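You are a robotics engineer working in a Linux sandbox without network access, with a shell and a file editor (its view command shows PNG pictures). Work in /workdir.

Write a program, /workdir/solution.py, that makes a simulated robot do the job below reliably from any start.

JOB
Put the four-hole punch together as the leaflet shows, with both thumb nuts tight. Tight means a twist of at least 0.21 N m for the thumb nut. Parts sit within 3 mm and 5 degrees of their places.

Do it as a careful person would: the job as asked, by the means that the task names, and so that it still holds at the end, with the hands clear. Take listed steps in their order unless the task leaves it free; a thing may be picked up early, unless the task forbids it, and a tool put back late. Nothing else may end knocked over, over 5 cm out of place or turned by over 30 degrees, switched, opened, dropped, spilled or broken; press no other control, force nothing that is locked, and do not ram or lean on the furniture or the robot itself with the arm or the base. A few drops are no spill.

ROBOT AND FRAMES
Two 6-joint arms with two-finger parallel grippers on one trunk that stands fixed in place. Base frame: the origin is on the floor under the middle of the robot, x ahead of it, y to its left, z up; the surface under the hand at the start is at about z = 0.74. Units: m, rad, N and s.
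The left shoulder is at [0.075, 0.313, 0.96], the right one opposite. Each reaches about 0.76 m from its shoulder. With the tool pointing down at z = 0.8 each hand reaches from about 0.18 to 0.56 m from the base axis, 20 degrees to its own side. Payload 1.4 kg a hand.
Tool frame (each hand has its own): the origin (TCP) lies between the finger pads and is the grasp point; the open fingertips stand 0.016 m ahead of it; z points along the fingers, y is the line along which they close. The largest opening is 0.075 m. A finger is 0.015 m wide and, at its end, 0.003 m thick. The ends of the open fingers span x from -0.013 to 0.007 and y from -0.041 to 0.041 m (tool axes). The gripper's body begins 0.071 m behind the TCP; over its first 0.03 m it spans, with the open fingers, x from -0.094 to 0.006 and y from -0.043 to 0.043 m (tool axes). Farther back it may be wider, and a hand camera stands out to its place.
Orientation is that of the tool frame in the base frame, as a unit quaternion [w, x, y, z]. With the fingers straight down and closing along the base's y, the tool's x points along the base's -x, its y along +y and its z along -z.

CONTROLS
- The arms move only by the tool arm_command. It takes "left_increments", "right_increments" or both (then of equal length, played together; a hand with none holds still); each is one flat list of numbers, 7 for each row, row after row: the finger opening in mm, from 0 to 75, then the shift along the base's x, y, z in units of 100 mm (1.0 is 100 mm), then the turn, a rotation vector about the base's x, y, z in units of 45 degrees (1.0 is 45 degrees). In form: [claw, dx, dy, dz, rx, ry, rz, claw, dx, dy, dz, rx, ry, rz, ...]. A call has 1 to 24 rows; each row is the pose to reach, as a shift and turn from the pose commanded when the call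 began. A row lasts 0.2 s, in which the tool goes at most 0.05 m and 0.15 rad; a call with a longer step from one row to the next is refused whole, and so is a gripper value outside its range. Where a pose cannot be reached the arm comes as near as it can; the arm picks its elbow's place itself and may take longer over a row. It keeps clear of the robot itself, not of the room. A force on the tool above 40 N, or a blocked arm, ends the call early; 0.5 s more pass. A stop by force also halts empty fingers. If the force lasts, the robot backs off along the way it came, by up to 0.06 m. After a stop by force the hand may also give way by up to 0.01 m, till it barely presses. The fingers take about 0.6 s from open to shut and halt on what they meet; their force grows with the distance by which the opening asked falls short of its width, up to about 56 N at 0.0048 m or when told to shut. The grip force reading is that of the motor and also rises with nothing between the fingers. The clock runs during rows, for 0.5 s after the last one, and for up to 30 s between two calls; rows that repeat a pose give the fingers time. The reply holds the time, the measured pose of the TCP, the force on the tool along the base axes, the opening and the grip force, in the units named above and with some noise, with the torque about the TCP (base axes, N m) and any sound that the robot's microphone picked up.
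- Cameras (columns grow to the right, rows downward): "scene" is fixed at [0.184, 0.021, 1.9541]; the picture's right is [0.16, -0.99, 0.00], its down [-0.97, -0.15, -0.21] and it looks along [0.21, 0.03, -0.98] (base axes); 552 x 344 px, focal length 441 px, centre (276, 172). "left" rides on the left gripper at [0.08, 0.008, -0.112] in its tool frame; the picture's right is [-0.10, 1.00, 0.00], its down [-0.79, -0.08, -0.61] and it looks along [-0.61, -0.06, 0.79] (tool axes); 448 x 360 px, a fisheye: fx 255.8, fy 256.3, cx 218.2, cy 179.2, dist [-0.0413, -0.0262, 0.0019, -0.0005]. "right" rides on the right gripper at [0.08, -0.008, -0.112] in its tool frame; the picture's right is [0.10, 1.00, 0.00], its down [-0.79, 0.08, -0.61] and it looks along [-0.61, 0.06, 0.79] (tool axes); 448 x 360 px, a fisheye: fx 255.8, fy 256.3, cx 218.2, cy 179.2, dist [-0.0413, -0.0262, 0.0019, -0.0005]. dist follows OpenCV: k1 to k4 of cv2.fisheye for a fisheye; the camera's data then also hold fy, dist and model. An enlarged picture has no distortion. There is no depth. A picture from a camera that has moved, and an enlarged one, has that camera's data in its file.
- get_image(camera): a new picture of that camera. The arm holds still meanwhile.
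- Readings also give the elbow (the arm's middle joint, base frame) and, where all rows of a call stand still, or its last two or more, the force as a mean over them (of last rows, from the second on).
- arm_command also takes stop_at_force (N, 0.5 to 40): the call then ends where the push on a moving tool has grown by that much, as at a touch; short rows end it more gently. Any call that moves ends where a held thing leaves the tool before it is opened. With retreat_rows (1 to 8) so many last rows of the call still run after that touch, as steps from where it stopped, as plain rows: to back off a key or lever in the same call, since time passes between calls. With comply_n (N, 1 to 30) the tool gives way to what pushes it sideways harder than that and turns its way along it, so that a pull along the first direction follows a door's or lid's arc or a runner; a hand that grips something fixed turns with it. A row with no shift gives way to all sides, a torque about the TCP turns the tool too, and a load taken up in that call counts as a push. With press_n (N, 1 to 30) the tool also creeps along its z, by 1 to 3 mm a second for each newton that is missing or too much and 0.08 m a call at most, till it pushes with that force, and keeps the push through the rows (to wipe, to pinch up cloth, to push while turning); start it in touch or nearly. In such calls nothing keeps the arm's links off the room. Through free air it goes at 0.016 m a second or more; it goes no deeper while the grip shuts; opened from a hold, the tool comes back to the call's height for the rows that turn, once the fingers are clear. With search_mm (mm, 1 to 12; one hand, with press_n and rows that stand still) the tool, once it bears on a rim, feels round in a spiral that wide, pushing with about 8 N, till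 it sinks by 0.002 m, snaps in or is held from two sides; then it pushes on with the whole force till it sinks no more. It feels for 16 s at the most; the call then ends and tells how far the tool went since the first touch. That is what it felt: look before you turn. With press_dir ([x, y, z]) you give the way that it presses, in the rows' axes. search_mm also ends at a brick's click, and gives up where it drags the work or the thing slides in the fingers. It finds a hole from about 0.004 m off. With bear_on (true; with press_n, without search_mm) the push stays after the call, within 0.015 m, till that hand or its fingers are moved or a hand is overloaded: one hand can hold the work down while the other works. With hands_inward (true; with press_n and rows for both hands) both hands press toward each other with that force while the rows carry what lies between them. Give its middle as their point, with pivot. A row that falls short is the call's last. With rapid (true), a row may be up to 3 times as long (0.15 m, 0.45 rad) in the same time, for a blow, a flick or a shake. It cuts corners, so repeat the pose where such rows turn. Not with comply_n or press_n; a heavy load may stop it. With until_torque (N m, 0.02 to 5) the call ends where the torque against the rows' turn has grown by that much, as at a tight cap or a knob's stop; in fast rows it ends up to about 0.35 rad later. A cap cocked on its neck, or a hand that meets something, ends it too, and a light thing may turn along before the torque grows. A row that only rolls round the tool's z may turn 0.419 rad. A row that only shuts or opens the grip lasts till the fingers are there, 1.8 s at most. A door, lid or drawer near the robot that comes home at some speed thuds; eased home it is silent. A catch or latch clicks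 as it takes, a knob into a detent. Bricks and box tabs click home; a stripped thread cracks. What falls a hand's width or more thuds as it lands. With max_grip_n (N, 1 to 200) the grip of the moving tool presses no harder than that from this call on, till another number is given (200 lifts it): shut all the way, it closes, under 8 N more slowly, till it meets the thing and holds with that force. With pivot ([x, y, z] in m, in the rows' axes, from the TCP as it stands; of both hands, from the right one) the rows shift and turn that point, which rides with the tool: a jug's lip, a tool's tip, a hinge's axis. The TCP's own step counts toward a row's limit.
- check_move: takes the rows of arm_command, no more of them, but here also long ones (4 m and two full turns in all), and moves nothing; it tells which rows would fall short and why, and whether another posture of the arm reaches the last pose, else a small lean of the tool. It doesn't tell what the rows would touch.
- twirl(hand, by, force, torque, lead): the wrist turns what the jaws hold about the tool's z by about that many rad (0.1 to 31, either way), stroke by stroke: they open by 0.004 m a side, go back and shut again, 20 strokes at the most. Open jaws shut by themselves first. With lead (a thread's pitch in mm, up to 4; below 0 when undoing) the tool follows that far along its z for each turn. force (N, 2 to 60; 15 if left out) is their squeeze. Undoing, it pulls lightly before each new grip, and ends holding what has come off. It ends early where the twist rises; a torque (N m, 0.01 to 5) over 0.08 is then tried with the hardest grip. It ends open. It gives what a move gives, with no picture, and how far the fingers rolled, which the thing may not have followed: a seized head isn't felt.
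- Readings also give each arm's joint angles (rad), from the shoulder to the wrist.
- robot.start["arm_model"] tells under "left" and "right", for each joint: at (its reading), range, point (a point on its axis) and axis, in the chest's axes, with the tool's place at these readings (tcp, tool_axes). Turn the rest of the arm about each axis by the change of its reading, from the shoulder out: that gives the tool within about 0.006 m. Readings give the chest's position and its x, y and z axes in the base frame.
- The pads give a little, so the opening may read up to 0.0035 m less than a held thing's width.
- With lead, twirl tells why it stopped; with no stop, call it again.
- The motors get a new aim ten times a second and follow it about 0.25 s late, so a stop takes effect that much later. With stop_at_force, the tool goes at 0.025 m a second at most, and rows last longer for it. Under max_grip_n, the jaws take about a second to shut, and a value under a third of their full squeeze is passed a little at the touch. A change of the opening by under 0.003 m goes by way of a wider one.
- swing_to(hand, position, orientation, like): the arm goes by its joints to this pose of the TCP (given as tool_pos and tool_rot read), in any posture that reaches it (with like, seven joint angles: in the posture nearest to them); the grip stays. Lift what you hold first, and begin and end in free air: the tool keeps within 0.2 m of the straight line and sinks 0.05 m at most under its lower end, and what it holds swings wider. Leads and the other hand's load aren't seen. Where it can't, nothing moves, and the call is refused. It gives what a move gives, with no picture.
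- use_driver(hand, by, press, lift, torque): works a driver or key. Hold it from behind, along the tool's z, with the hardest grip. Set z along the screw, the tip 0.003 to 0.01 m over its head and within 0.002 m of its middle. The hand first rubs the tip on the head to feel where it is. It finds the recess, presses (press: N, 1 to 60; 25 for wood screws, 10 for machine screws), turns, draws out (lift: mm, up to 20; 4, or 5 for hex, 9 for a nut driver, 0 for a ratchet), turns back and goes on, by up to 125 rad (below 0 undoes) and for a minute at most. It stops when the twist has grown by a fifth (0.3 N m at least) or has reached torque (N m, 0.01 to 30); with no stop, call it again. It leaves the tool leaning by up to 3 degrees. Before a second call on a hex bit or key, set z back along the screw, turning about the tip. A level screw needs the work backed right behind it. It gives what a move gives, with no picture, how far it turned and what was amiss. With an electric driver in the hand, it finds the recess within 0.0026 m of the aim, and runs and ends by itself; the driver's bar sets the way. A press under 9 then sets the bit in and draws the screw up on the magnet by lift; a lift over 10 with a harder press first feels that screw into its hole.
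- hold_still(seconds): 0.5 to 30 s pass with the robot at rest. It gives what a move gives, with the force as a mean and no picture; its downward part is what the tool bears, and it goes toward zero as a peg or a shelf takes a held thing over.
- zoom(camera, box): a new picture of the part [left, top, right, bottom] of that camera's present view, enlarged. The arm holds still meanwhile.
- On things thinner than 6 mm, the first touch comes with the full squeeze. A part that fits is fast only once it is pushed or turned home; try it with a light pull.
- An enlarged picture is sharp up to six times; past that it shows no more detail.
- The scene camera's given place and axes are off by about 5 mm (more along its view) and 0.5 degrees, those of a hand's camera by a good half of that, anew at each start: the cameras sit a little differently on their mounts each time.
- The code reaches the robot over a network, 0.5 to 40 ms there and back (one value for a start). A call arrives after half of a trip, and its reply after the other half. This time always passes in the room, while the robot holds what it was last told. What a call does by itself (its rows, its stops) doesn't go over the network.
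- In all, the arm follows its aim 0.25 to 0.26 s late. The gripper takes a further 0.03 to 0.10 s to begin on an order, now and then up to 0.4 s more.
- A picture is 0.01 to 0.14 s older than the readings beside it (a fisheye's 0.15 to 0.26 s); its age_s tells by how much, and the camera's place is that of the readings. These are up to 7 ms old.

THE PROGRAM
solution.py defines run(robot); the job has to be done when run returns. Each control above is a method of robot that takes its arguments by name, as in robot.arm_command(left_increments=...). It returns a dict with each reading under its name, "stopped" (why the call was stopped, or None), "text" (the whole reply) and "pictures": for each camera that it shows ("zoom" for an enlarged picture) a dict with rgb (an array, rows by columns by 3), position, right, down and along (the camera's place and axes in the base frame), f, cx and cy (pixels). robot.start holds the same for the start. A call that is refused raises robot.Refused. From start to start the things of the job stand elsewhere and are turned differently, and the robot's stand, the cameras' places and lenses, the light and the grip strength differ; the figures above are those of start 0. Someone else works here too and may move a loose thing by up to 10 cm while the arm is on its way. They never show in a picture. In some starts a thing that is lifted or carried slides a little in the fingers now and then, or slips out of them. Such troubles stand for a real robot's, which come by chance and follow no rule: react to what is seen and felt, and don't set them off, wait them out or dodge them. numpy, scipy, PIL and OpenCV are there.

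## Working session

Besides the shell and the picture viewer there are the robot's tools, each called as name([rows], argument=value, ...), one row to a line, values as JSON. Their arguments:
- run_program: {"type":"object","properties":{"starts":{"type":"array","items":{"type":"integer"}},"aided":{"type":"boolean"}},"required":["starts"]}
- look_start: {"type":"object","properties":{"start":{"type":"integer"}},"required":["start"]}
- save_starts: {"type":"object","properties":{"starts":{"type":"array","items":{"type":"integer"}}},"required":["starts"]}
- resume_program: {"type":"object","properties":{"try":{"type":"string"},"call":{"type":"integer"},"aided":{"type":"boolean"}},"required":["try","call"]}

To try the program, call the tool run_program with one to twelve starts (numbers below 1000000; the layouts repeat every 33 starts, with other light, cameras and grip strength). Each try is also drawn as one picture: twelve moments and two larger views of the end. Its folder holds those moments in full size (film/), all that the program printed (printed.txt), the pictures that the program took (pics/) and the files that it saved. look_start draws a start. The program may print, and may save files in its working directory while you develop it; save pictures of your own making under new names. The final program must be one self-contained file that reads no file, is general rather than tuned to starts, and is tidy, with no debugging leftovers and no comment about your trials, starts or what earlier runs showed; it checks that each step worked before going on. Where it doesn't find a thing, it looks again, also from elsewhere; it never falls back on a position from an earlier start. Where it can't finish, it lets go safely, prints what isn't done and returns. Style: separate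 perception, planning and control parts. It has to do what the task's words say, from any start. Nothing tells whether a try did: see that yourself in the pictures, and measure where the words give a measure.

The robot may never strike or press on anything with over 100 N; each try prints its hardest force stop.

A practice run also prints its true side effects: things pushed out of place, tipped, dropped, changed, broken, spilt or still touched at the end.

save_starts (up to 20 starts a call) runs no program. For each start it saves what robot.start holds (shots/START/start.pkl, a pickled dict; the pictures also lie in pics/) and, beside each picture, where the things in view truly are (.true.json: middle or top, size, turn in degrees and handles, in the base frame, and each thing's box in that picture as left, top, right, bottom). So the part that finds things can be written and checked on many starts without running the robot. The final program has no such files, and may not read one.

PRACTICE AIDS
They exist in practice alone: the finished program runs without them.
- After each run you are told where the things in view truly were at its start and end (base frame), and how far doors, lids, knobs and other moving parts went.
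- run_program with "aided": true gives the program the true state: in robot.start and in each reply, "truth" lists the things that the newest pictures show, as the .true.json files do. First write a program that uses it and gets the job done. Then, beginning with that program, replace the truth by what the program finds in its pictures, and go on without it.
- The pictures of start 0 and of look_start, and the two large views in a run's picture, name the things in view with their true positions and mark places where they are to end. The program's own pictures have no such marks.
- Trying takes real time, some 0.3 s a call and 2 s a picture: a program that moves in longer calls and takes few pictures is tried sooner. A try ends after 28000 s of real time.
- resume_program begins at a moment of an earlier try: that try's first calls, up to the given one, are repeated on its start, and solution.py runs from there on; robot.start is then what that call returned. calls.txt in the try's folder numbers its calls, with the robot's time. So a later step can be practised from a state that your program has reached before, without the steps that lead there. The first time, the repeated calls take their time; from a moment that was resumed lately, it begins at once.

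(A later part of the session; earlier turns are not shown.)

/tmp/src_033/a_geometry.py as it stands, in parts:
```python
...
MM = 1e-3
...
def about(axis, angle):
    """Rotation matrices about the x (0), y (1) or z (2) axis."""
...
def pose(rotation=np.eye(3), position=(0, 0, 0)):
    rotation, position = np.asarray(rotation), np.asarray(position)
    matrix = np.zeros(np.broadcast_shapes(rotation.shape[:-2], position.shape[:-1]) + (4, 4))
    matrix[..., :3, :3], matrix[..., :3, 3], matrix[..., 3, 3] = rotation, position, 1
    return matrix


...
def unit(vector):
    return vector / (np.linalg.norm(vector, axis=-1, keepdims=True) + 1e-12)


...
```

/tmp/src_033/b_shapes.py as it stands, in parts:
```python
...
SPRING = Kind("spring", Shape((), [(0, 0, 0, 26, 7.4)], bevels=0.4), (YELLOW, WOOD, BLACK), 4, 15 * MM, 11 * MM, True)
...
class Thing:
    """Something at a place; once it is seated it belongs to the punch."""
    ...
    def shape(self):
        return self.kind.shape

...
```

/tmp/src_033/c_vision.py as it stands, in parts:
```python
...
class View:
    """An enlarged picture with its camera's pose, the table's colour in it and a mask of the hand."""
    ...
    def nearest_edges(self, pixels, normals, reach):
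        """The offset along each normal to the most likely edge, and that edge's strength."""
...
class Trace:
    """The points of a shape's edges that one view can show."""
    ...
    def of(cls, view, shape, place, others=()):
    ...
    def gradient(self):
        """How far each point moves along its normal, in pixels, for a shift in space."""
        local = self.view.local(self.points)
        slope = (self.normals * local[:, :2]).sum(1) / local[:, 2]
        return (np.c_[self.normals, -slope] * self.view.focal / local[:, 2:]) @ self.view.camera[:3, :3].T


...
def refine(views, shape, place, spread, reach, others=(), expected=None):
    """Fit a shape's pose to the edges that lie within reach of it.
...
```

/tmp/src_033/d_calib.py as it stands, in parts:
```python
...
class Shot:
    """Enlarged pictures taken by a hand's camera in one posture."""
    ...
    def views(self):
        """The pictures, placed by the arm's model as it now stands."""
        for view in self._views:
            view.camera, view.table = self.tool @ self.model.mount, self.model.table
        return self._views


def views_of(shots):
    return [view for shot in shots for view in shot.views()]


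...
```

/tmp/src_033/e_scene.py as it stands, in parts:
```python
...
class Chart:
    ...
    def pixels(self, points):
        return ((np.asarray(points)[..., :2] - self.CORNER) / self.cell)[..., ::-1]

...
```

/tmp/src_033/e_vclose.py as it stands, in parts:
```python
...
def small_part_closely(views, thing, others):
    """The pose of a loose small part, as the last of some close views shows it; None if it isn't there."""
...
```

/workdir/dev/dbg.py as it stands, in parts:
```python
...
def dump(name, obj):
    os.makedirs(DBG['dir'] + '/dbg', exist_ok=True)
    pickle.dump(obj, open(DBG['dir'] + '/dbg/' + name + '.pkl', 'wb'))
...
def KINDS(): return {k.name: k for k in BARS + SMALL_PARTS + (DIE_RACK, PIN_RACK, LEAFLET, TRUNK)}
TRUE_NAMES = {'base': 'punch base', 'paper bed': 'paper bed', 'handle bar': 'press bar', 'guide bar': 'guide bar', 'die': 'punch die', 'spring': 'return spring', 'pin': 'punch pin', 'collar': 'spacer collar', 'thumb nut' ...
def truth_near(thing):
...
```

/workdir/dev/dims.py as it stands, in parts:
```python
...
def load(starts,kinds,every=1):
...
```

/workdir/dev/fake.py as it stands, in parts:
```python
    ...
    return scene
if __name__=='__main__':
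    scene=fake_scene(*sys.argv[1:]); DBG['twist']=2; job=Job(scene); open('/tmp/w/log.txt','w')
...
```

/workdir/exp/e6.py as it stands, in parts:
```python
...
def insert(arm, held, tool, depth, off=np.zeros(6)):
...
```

View /tmp/w/s.png

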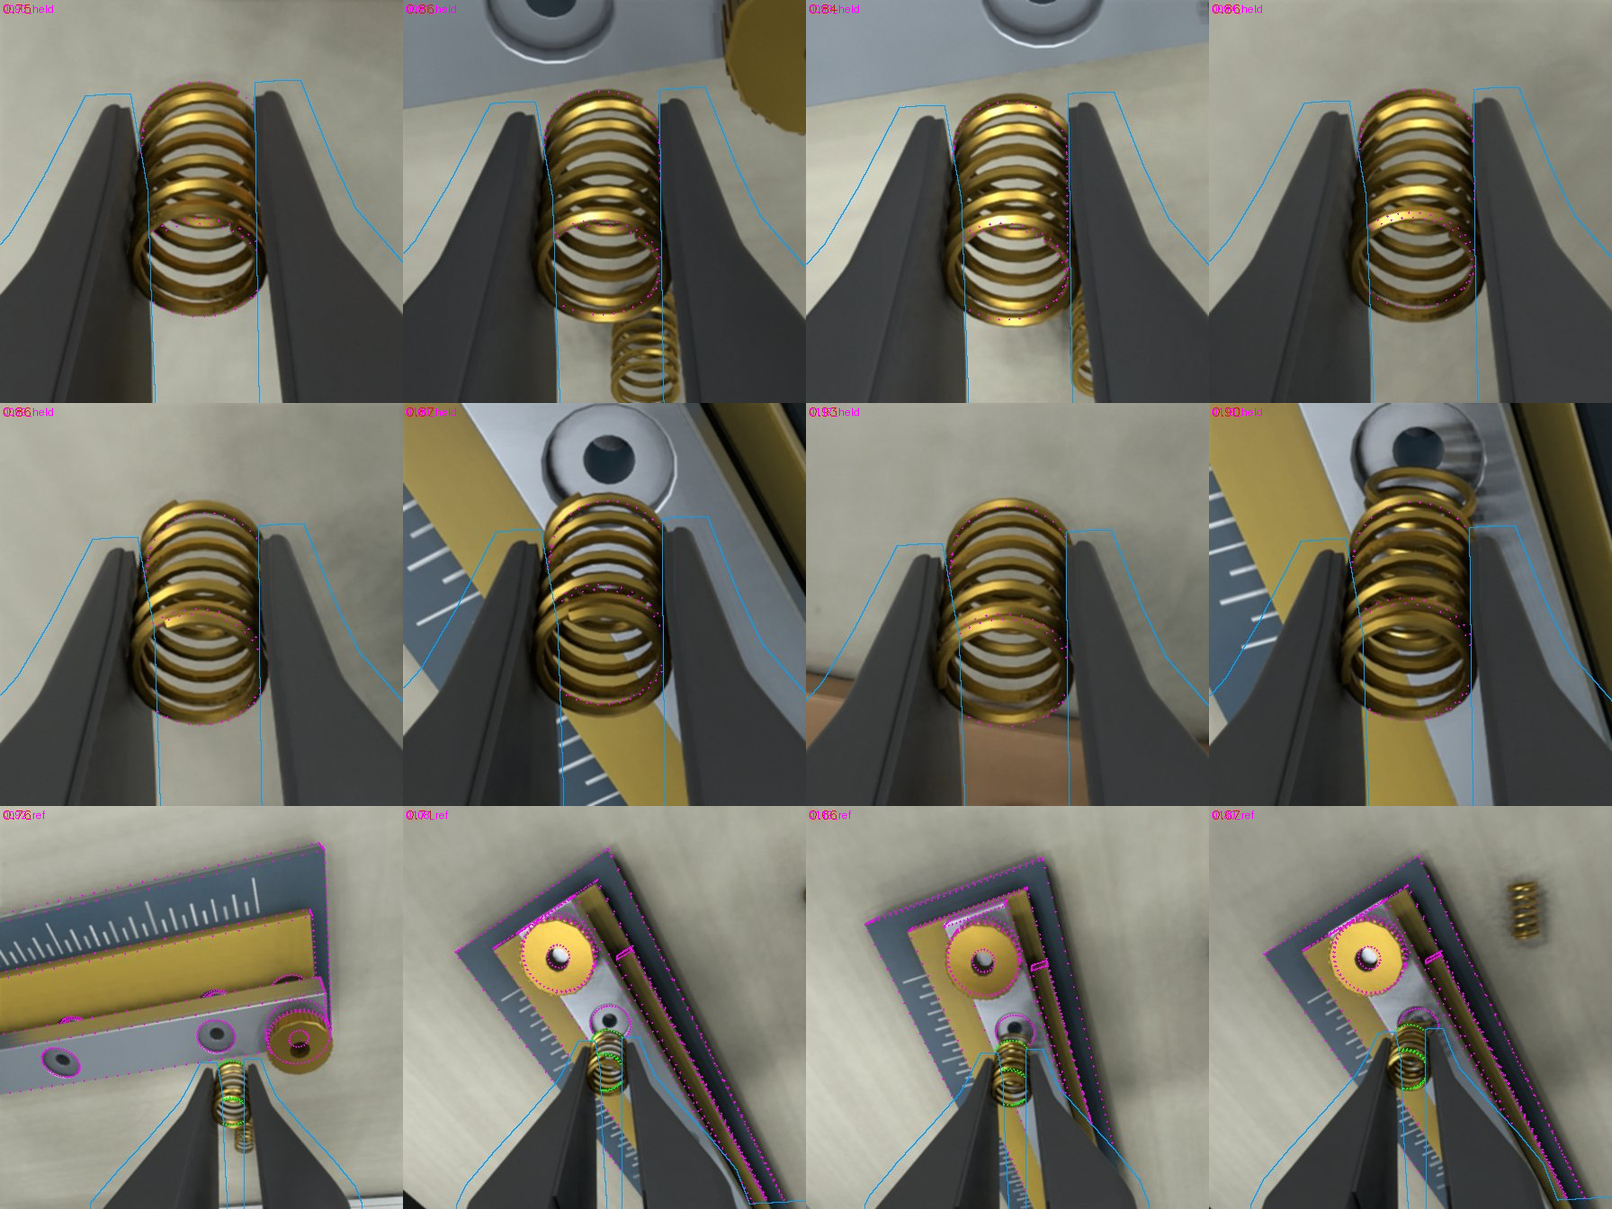

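```bash
cd /workdir && cat > /tmp/w/sp.py <<'E'
import sys; sys.path.insert(0,'/workdir/dev'); import lib, close, glob
from sol import *
from PIL import Image
fs=[]
for f in sorted(glob.glob('runs/033_start*/dbg/pre*.pkl')):
    D=pickle.load(open(f,'rb'))
    if D['kind']=='spring' and abs(D['place'][2,2])<.3: fs.append(f); 
print(len(fs))
ims=[]
for f in fs[:40:4]:
    D=pickle.load(open(f,'rb')); im=D['shots'][-1][3][0]['rgb']; h,w=im.shape[:2]; print(f,im.shape)
    ims.append(cv2.resize(np.asarray(im)[h//2-110:h//2+110,w//2-110:w//2+110],None,fx=2,fy=2,interpolation=cv2.INTER_CUBIC))
ims=ims[:6]
Image.fromarray(np.vstack([np.hstack(ims[:3]),np.hstack(ims[3:6])])).save('/tmp/w/s.png')
E
OMP_NUM_THREADS=1 python3 /tmp/w/sp.py; sed -n 1,312p src/c_vision.py
```

```text
27
runs/033_start0/dbg/pre0155.pkl (448, 448, 3)
runs/033_start0/dbg/pre0167.pkl (448, 448, 3)
runs/033_start12/dbg/pre0191.pkl (448, 448, 3)
runs/033_start12/dbg/pre0203.pkl (448, 448, 3)
runs/033_start12/dbg/pre0241.pkl (448, 448, 3)
runs/033_start12/dbg/pre0265.pkl (448, 448, 3)
runs/033_start9/dbg/pre0160.pkl (448, 448, 3)
from b_shapes import *  #DBG


# =============================================================================
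# Perception: pictures, colours and edges
# =============================================================================

def paint_hull(image, pixels, value):
    cv2.fillConvexPoly(image, cv2.convexHull(np.round(pixels * 8).astype(np.int32)), value, shift=3)


class View:
    """An enlarged picture with its camera's pose, the table's colour in it and a mask of the hand."""

    DIRECTIONS = 8

    def __init__(self, picture, camera, table=None, hand=()):
        self.rgb = np.asarray(picture["rgb"])
        self.focal = float(picture["f"])
        self.centre = np.array([picture["cx"], picture["cy"]]) - 0.5
        self.camera = camera
        self.table = table
        self.masked = self.silhouette(hand, 2 + 0.006 * self.focal)
        self._edge_maps = {}

    def crop(self, points, margin):
        """The part of the view within a margin, in metres, around some points."""
        pixels, size = self.project(points), np.array(self.rgb.shape[1::-1])
        spare = margin / self.pixel_size(np.mean(points, 0)) + 8
        low = np.clip(pixels.min(0) - spare, 0, size - 32).astype(int)
        high = np.clip(pixels.max(0) + spare, low + 32, size).astype(int)
        window = np.s_[low[1]:high[1], low[0]:high[0]]
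        cx, cy = self.centre - low + 0.5
        part = View(dict(rgb=self.rgb[window], f=self.focal, cx=cx, cy=cy), self.camera, self.table)
        part.masked = self.masked[window]
        if self.table is not None:
            part.materials = self.materials[window]
        return part

    def nudged(self, pixels):
        """The view with all that it projects moved by so many pixels."""
        view = copy.copy(self)
        view.centre = self.centre + pixels
        return view

    def moved(self, motion):
        view = copy.copy(self)
        view.camera = motion @ self.camera
        return view

    @property
    def eye(self):
        return self.camera[:3, 3]

    def local(self, points):
        return (np.asarray(points) - self.eye) @ self.camera[:3, :3]

    def project(self, points):
        local = self.local(points)
        return self.centre + self.focal * local[..., :2] / np.maximum(local[..., 2:], 5 * MM)

    def rays(self, pixels):
        slopes = (np.asarray(pixels, float) - self.centre) / self.focal
        return unit(np.concatenate([slopes, np.ones_like(slopes[..., :1])], -1) @ self.camera[:3, :3].T)

    def ground(self, pixels, height):
        """Where the pixels' rays meet the level plane at that height."""
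        rays = self.rays(pixels)
        return self.eye + rays * ((height - self.eye[2]) / np.minimum(rays[..., 2:], -1e-3))

    def pixel_size(self, point):
        return max(self.local(point)[2], 0.02) / self.focal

    def takes_in(self, thing):
        """Whether some of a thing may lie in the picture."""
        pixels = self.project(thing.bounds)
        return (pixels.min(0) < self.rgb.shape[1::-1]).all() and (pixels.max(0) > 0).all()

    def silhouette(self, pieces, margin=0):
        """A mask of convex pieces, grown by the margin in pixels."""
        mask = np.zeros(self.rgb.shape[:2], np.uint8)
        for corners in pieces:
            if self.local(corners)[:, 2].max() > 5 * MM:
                paint_hull(mask, self.project(corners), 1)
        size = 2 * int(round(margin)) + 1
        return cv2.dilate(mask, np.ones((size, size), np.uint8)) > 0

    def shows(self, pixels):
        """Which pixels lie inside the picture and not on the hand."""
        height, width = self.rgb.shape[:2]
        inside = (pixels > 2).all(-1) & (pixels < [width - 3, height - 3]).all(-1)
        return inside & ~self.at(self.masked, pixels)

    def at(self, image, pixels):
        """The values of a picture-sized array at the nearest pixels."""
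        columns = np.clip(pixels[..., 0] + 0.5, 0, image.shape[1] - 1).astype(int)
        rows = np.clip(pixels[..., 1] + 0.5, 0, image.shape[0] - 1).astype(int)
        return image[rows, columns]

    @cached_property
    def materials(self):
        """The material at each pixel, judged by its colour against the table's."""
        tone = np.log((cv2.GaussianBlur(self.rgb, (0, 0), 0.8).astype(np.float32) + 6) / np.float32(self.table + 6))
        tone = cv2.transform(tone, np.float32([[1, 0, -1], [1, -1, 0], [1 / 3, 1 / 3, 1 / 3]]))
        samples = tone[::6, ::6].reshape(-1, 3)
        bare = (np.abs(samples) < [0.15, 0.1, 0.6]).all(1)
        if bare.mean() > 0.2:
            tone -= np.median(samples[bare], 0)
        warm, red, light = cv2.split(tone)
        materials = np.full(warm.shape, BARE, np.uint8)
        materials[(warm < -0.1) | (light > 0.45)] = STEEL
        materials[(light < -0.8) & (warm < 0.12)] = BLACK
        materials[(warm < -0.38) & (red < -0.15) & (light < -0.25)] = BLUE
        materials[(warm > 0.25) & (red > 0.11)] = WOOD
        materials[(warm > 0.22) & (red < 0.33 * warm)] = YELLOW
        materials[(red > 0.45) & (red > 0.7 * warm)] = RED
        materials[self.masked] = HIDDEN
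        return materials

    def unexplained(self, things):
        """The materials, with those that known things account for hidden."""
        materials = self.materials.copy()
        for thing in things:
            if thing.kind.materials == (WOOD,) or not self.takes_in(thing):
                continue
            margin = min(2.5 * MM / self.pixel_size(thing.middle), 10) + 1
            covered = self.silhouette(thing.pieces, margin)
            own = np.isin(np.arange(8), thing.kind.materials + (BARE,))
            materials[covered] = np.where(own, HIDDEN, np.arange(8))[materials[covered]]
        return materials

    @cached_property
    def smooth(self):
        return cv2.GaussianBlur(np.sqrt(self.rgb.astype(np.float32) / 255), (0, 0), 0.8)

    @cached_property
    def _gradient(self):
        """The strength of the edge at each pixel, and twice its direction as a unit vector."""
        gx = cv2.Sobel(self.smooth, cv2.CV_32F, 1, 0, scale=1 / 8)
        gy = cv2.Sobel(self.smooth, cv2.CV_32F, 0, 1, scale=1 / 8)
        add = np.ones((1, 3), np.float32)
        cosine, sine = cv2.transform(gx * gx - gy * gy, add), cv2.transform(2 * gx * gy, add)
        square = cv2.magnitude(cosine, sine) + 1e-12
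        return np.sqrt(square), cosine / square, sine / square

    @cached_property
    def faint(self):
        """The strength of an edge that just stands out from the grain."""
        return max(0.008, 2.5 * float(np.median(self._gradient[0][::4, ::4])))

    def edge_maps(self, scale):
        """For each direction, a map (shrunk by the scale) of how near such an edge lies."""
        if scale not in self._edge_maps:
            strength, cosine, sine = self._gradient
            clear = strength ** 2 / (strength ** 2 + (2 * self.faint) ** 2)
            maps = []
            for angle in np.arange(self.DIRECTIONS) * 2 * np.pi / self.DIRECTIONS:
                agree = np.maximum(cosine * float(np.cos(angle)) + sine * float(np.sin(angle)), 0)
                pooled = cv2.dilate(clear * agree ** 3, np.ones((scale, scale), np.uint8),
                                    anchor=(0, 0))[::scale, ::scale]
                maps.append(cv2.GaussianBlur(pooled, (3, 3), 0.7))
            self._edge_maps[scale] = np.array(maps)
        return self._edge_maps[scale]

    def nearest_edges(self, pixels, normals, reach):
        """The offset along each normal to the most likely edge, and that edge's strength."""
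        steps = np.arange(-np.ceil(reach) - 2, np.ceil(reach) + 3)
        lines = (pixels[:, None] + normals[:, None] * steps[:, None]).astype(np.float32)
        profile = cv2.remap(self.smooth, lines[..., 0], lines[..., 1], cv2.INTER_LINEAR,
                            borderMode=cv2.BORDER_REPLICATE)
        slope = np.sqrt(np.square(profile[:, 2:] - profile[:, :-2]).sum(2)) / 2
        before, here, after = slope[:, :-2], slope[:, 1:-1], slope[:, 2:]
        merit = np.sqrt(here) * np.exp(-0.5 * (steps[2:-2] / reach) ** 2) * (here >= before) * (here >= after)
        index = np.arange(len(pixels)), merit.argmax(1)
        before, here, after = before[index], here[index], after[index]
        offsets = steps[2:-2][index[1]] + 0.5 * (before - after) / np.minimum(before - 2 * here + after, -1e-9)
        _, cosine, sine = self._gradient
        found = pixels + normals * offsets[:, None]
        agree = (self.at(cosine, found) * (normals[:, 0] ** 2 - normals[:, 1] ** 2)
                 + self.at(sine, found) * 2 * normals[:, 0] * normals[:, 1])
        return offsets, here * (merit[index] > 0) * (agree > 0.5)


@dataclass
class Trace:
    """The points of a shape's edges that one view can show."""

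    view: View
    points: np.ndarray
    pixels: np.ndarray
    normals: np.ndarray
    lengths: np.ndarray

    @classmethod
    def of(cls, view, shape, place, others=()):
        points, steps = shape.edges(carry(inverse(place), view.eye))
        points, steps = carry(place, points), steps @ place[:3, :3].T
        keep = view.shows(view.project(points)) & (view.local(points)[:, 2] > 0.02)
        points, steps = points[keep], steps[keep]
        for other in others:
            if len(points) and view.takes_in(other):
                keep = ~other.hides(points, view.eye)
                points, steps = points[keep], steps[keep]
        along = view.project(points + steps / 2) - view.project(points - steps / 2)
        return cls(view, points, view.project(points), unit(along)[:, ::-1] * [-1, 1],
                   np.linalg.norm(along, axis=1))

    def thinned(self, most):
        step = 1 + len(self.points) // most
        return Trace(self.view, self.points[::step], self.pixels[::step], self.normals[::step],
                     self.lengths[::step] * step)

    def support(self, pixels, tolerance):
        """The length of edge that the picture bears out, for each of many places of the points."""
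        scale = int(np.clip(np.ceil(tolerance / self.view.pixel_size(self.points.mean(0))), 2, 12))
        maps = self.view.edge_maps(scale)
        angles = np.arctan2(self.normals[:, 1], self.normals[:, 0])
        bins = np.round(angles / np.pi * len(maps)).astype(int) % len(maps)
        cells = np.clip((pixels + 0.5) / scale, 0, np.array(maps.shape[:0:-1]) - 1).astype(int)
        return maps[bins, cells[..., 1], cells[..., 0]] @ self.lengths

    def gradient(self):
        """How far each point moves along its normal, in pixels, for a shift in space."""
        local = self.view.local(self.points)
        slope = (self.normals * local[:, :2]).sum(1) / local[:, 2]
        return (np.c_[self.normals, -slope] * self.view.focal / local[:, 2:]) @ self.view.camera[:3, :3].T


@dataclass
class Fit:
    """A pose found from edges, how well they fix it, and the share of them that was there."""

    place: np.ndarray
    information: np.ndarray
    share: float
    length: float


def edge_scores(views, shape, place, twists, step, others=()):
    """How well the pictures' edges agree with the shape at each of many nearby poses."""
    total, weight = np.zeros(len(twists)), 1e-9
    moves = twisted(place, twists) @ inverse(place)
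    for view in views:
        trace = Trace.of(view, shape, place, others).thinned(250)
        if len(trace.points):
            points = trace.points @ moves[:, :3, :3].transpose(0, 2, 1) + moves[:, None, :3, 3]
            total += trace.support(view.project(points), step)
            weight += trace.lengths.sum()
    return total / weight


def refine(views, shape, place, spread, reach, others=(), expected=None):
    """Fit a shape's pose to the edges that lie within reach of it.

    The spread holds the standard deviations, in turn and shift, of the pose around the expected one.
    """
    expected = place if expected is None else expected
    prior = np.diag(1 / np.asarray(spread, float) ** 2)
    fit = Fit(place, np.zeros((6, 6)), 0.0, 0.0)
    for part in (1, 0.6, 0.35, 0.2, 0):
        rows = []
        for view in views:
            trace = Trace.of(view, shape, fit.place, others)
            if len(trace.points):
                size = view.pixel_size(trace.points.mean(0))
                span = max(2.0, 0.3 * MM / size, part * reach / size)
                offsets, strengths = view.nearest_edges(trace.pixels, trace.normals, span)
                gradient = trace.gradient()
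                trust = np.clip(strengths / view.faint - 0.7, 0, 2) / 2
                rows.append(np.c_[np.cross(trace.points - fit.place[:3, 3], gradient), gradient, offsets,
                                  trust, trace.lengths, np.full(len(trust), span), np.full(len(trust), size)])
        if not rows:
            break
        rows = np.vstack(rows)
        jacobian, (offsets, trust, lengths, spans, sizes) = rows[:, :6], rows[:, 6:].T
        worth = trust * lengths / np.maximum(8, 3 * MM / sizes) / np.maximum(1, 0.15 * MM / sizes) ** 2
        pull = prior @ twist_between(fit.place, expected)
        twist = np.zeros(6)
        for softness in (1.0, 0.5, 0.3, 0.25, 0.25):
            errors = offsets - jacobian @ twist
            weights = worth / (1 + (errors / np.maximum(0.7, softness * spans)) ** 2)
            information = jacobian.T @ (jacobian * weights[:, None])
            twist = np.linalg.solve(information + prior, jacobian.T @ (weights * offsets) + pull)
        found = (trust > 0.15) & (np.abs(errors) < np.maximum(1.2, 0.35 * MM / sizes))
        fit = Fit(twisted(fit.place, twist), information, lengths @ found / lengths.sum(), lengths @ sizes)
    return fit


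def locate(views, shape, place, spread, reach, others=(), swing=0.0, level=True):
    """Find a shape that lies within reach of a pose, turned about z by no more than the swing."""
    while reach > 2.5 * MM:
        step = reach / 5
        shifts = np.arange(-5, 6) * step
        count = int(np.ceil(swing * 0.12 / step))
        twists = grid([0], [0], np.linspace(-swing, swing, 2 * count + 1), shifts, shifts, [0] if level else shifts)
        scores = edge_scores(views, shape, place, twists, step, others)
        scores *= 1 - 0.03 * np.sum(twists[:, 3:] ** 2, 1) / reach ** 2
        place = twisted(place, twists[scores.argmax()])
        reach, swing = 1.1 * step, swing / max(count, 1)
    return refine(views, shape, place, spread, max(reach, 2 * MM), others)


def table_colour(views):
    """The colour of the table: the commonest light one over its middle."""
    spots = grid(np.linspace(0.28, 0.66, 40), np.linspace(-0.55, 0.55, 100), [TABLE])
    colours = []
    for view in views:
        pixels = view.project(spots)
        colours.append(view.at(view.rgb, pixels[view.shows(pixels)]).astype(float))
    colours = np.vstack(colours)
    brightness = colours.sum(1)
    return np.median(colours[brightness >= np.percentile(brightness, 50)], 0)
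```

View /tmp/w/s.png

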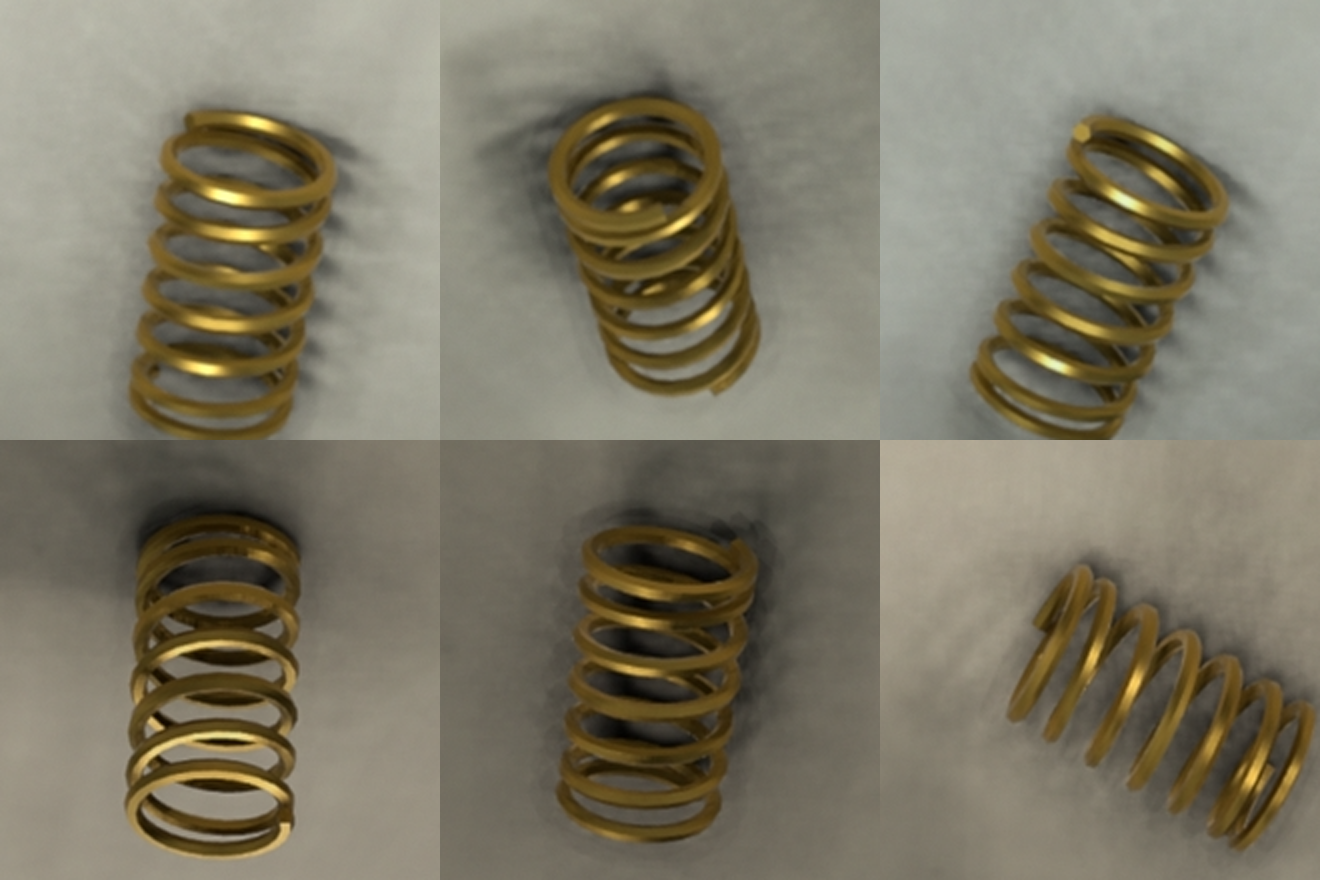

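```bash
cd /workdir && cat > /tmp/w/coil.py <<'E'
import sys; sys.path.insert(0,'/workdir/dev'); import lib, close, glob
from sol import *
import sol
class Coil:
    def __init__(self, radius, wire, turns, levels, hand=1):
        t=np.linspace(0,turns[-1],int(16*turns[-1])+1)
        line=np.c_[radius*np.cos(2*np.pi*t),hand*radius*np.sin(2*np.pi*t),np.interp(t,turns,levels)]*MM
        self.points,self.steps,self.wire=line,np.gradient(line,axis=0),wire*MM
    def edges(self,eye):
        rays=unit(eye-self.points); side=self.wire*unit(np.cross(self.steps,rays))
        points=np.vstack([self.points+side,self.points-side]); steps=np.vstack([self.steps]*2); rays=np.vstack([rays]*2)
        fine=np.vstack([self.points,(self.points[1:]+self.points[:-1])/2])
        off=fine-points[:,None]; ahead=(off*rays[:,None]).sum(2)
        hidden=((ahead>2*self.wire)&((off**2).sum(2)-ahead**2<(1.25*self.wire)**2)).any(1)
        return points[~hidden],steps[~hidden]
def load(kind,pat):
    out=[]
    for run in ['033_start0','033_start9','033_start12']:
        scene=close.load(run); M={a.side=='left':a.model for a in scene.arms}
        for f in sorted(glob.glob('runs/%s/dbg/%s*.pkl'%(run,pat))):
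            D=pickle.load(open(f,'rb'))
            if D['kind']==kind: D['shots']=[Shot(M[bool(l)],p,o,pics) for l,p,o,pics in D['shots']]; D['file']=f; out.append(D)
    return out
if __name__=='__main__':
    data=[]
    for D in load('spring','pre'):
        if abs(D['place'][2,2])<.3:
            V=D['shots'][-1].views(); T=[t for t in D['truth'] if t['name']=='return spring']
            place=small_part_closely(views_of(D['shots']),Thing(SPRING,D['place']),[])
            if place is not None and abs(place[2,2])<.3: data.append((V,place,D['file']))
        if len(data)>=12: break
    for hand in (1,-1):
        c=Coil(6.7,.75,[0,1,6,7],[.75,2.5,23.5,25.25],hand); res=[]
        for V,place,f in data:
            fits=[refine(V,c,place@pose(about(2,a)),[.2,.2,.2,.003,.003,.003],1.5*MM) for a in np.arange(8)*np.pi/4]
            b=max(fits,key=lambda f:f.share); res.append(b)
        print(hand,np.round([100*b.share for b in res]))
        if hand==1: pickle.dump([(V[0].rgb,V[0].focal,V[0].centre,V[0].camera,b.place,b.share) for (V,_,_),b in zip(data,res)],open('/tmp/w/coil.pkl','wb')); R=res; C=c
    ims=[]
    for (V,_,_),b in list(zip(data,R))[:6]:
        v=V[0]; tr=Trace.of(v,C,b.place); m=tr.pixels.mean(0).astype(int).clip(110,337); im=cv2.resize(v.rgb[m[1]-110:m[1]+110,m[0]-110:m[0]+110],None,fx=2,fy=2,interpolation=cv2.INTER_CUBIC)
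        for u in (tr.pixels-m+110+.25)*2: cv2.circle(im,(int(u[0]),int(u[1])),1,(255,0,255),-1)
        ims.append(im)
    cv2.imwrite('/tmp/w/s.png',np.vstack([np.hstack(ims[:3]),np.hstack(ims[3:6])])[:,:,::-1])
E
time OMP_NUM_THREADS=1 python3 /tmp/w/coil.py
```

```text
1 [87. 55. 73. 74. 85. 88. 76. 83. 54. 58. 88. 69.]
-1 [67. 56. 61. 74. 58. 69. 66. 79. 48. 52. 68. 58.]
real	0m13.036s
user	0m12.790s
sys	0m0.241s
```

View /tmp/w/s.png

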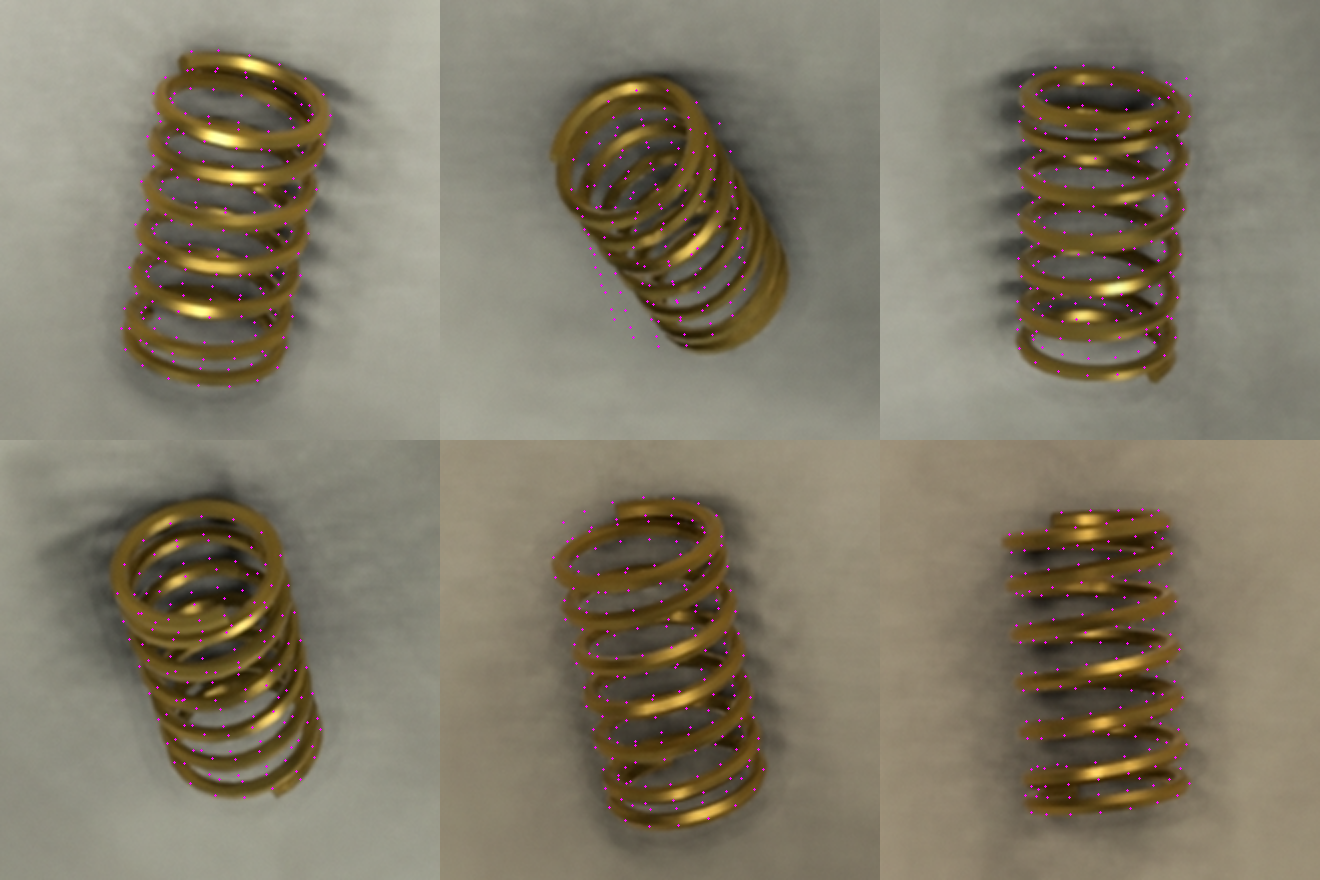

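```bash
cd /workdir && cat > /tmp/w/coil2.py <<'E'
import sys; sys.path.insert(0,'/tmp/w'); from coil import *
from scipy.optimize import minimize
data=[]
for rgb,f,c,cam,place,share in pickle.load(open('/tmp/w/coil.pkl','rb')):
    if share>.72:
        v=View(dict(rgb=rgb,f=f,cx=c[0]+.5,cy=c[1]+.5),cam); data.append([[v],place])
def make(p): R,w,N,e,pe=p; return Coil(R,w,[0,e,N-e,N],[w,w+pe*e,26-w-pe*e,26-w])
def score(p,upd=False):
    c=make(p); s=[]
    for d in data:
        fits=[refine(d[0],c,d[1]@pose(about(2,a)),[.2,.2,.2,.003,.003,.003],.7*MM) for a in ((-.8,-.4,0,.4,.8) if upd else (0,))]
        b=max(fits,key=lambda f:f.share)
        if upd: d[1]=b.place
        tr=Trace.of(d[0][0],c,b.place); o,st=tr.view.nearest_edges(tr.pixels,tr.normals,3)
        s.append(np.average(np.exp(-.5*(o/.8)**2)*(st>tr.view.faint),weights=tr.lengths))
    return np.mean(s)
p=np.array([6.7,.75,7,1,1.75]); st=np.array([.15,.05,.12,.12,.2])
for it in range(5):
    best=score(p,True)
    for i in range(5):
        for sg in (1,-1):
            while True:
                q=p.copy(); q[i]+=sg*st[i]; v=score(q)
                if v>best: best,p=v,q
                else: break
    print(np.round(p*100),best); st*=.7
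E
time OMP_NUM_THREADS=1 python3 /tmp/w/coil2.py
```

```text
[655.  65. 700. 100. 175.] 0.5697615519032229
[666.  68. 700. 100. 175.] 0.5800784757571549
[666.  68. 694.  94. 175.] 0.5843050184038865
[660.  67. 694. 102. 182.] 0.5858774622973719
[660.  67. 694. 102. 182.] 0.5896426258959613
real	0m29.413s
user	0m29.189s
sys	0m0.148s
```

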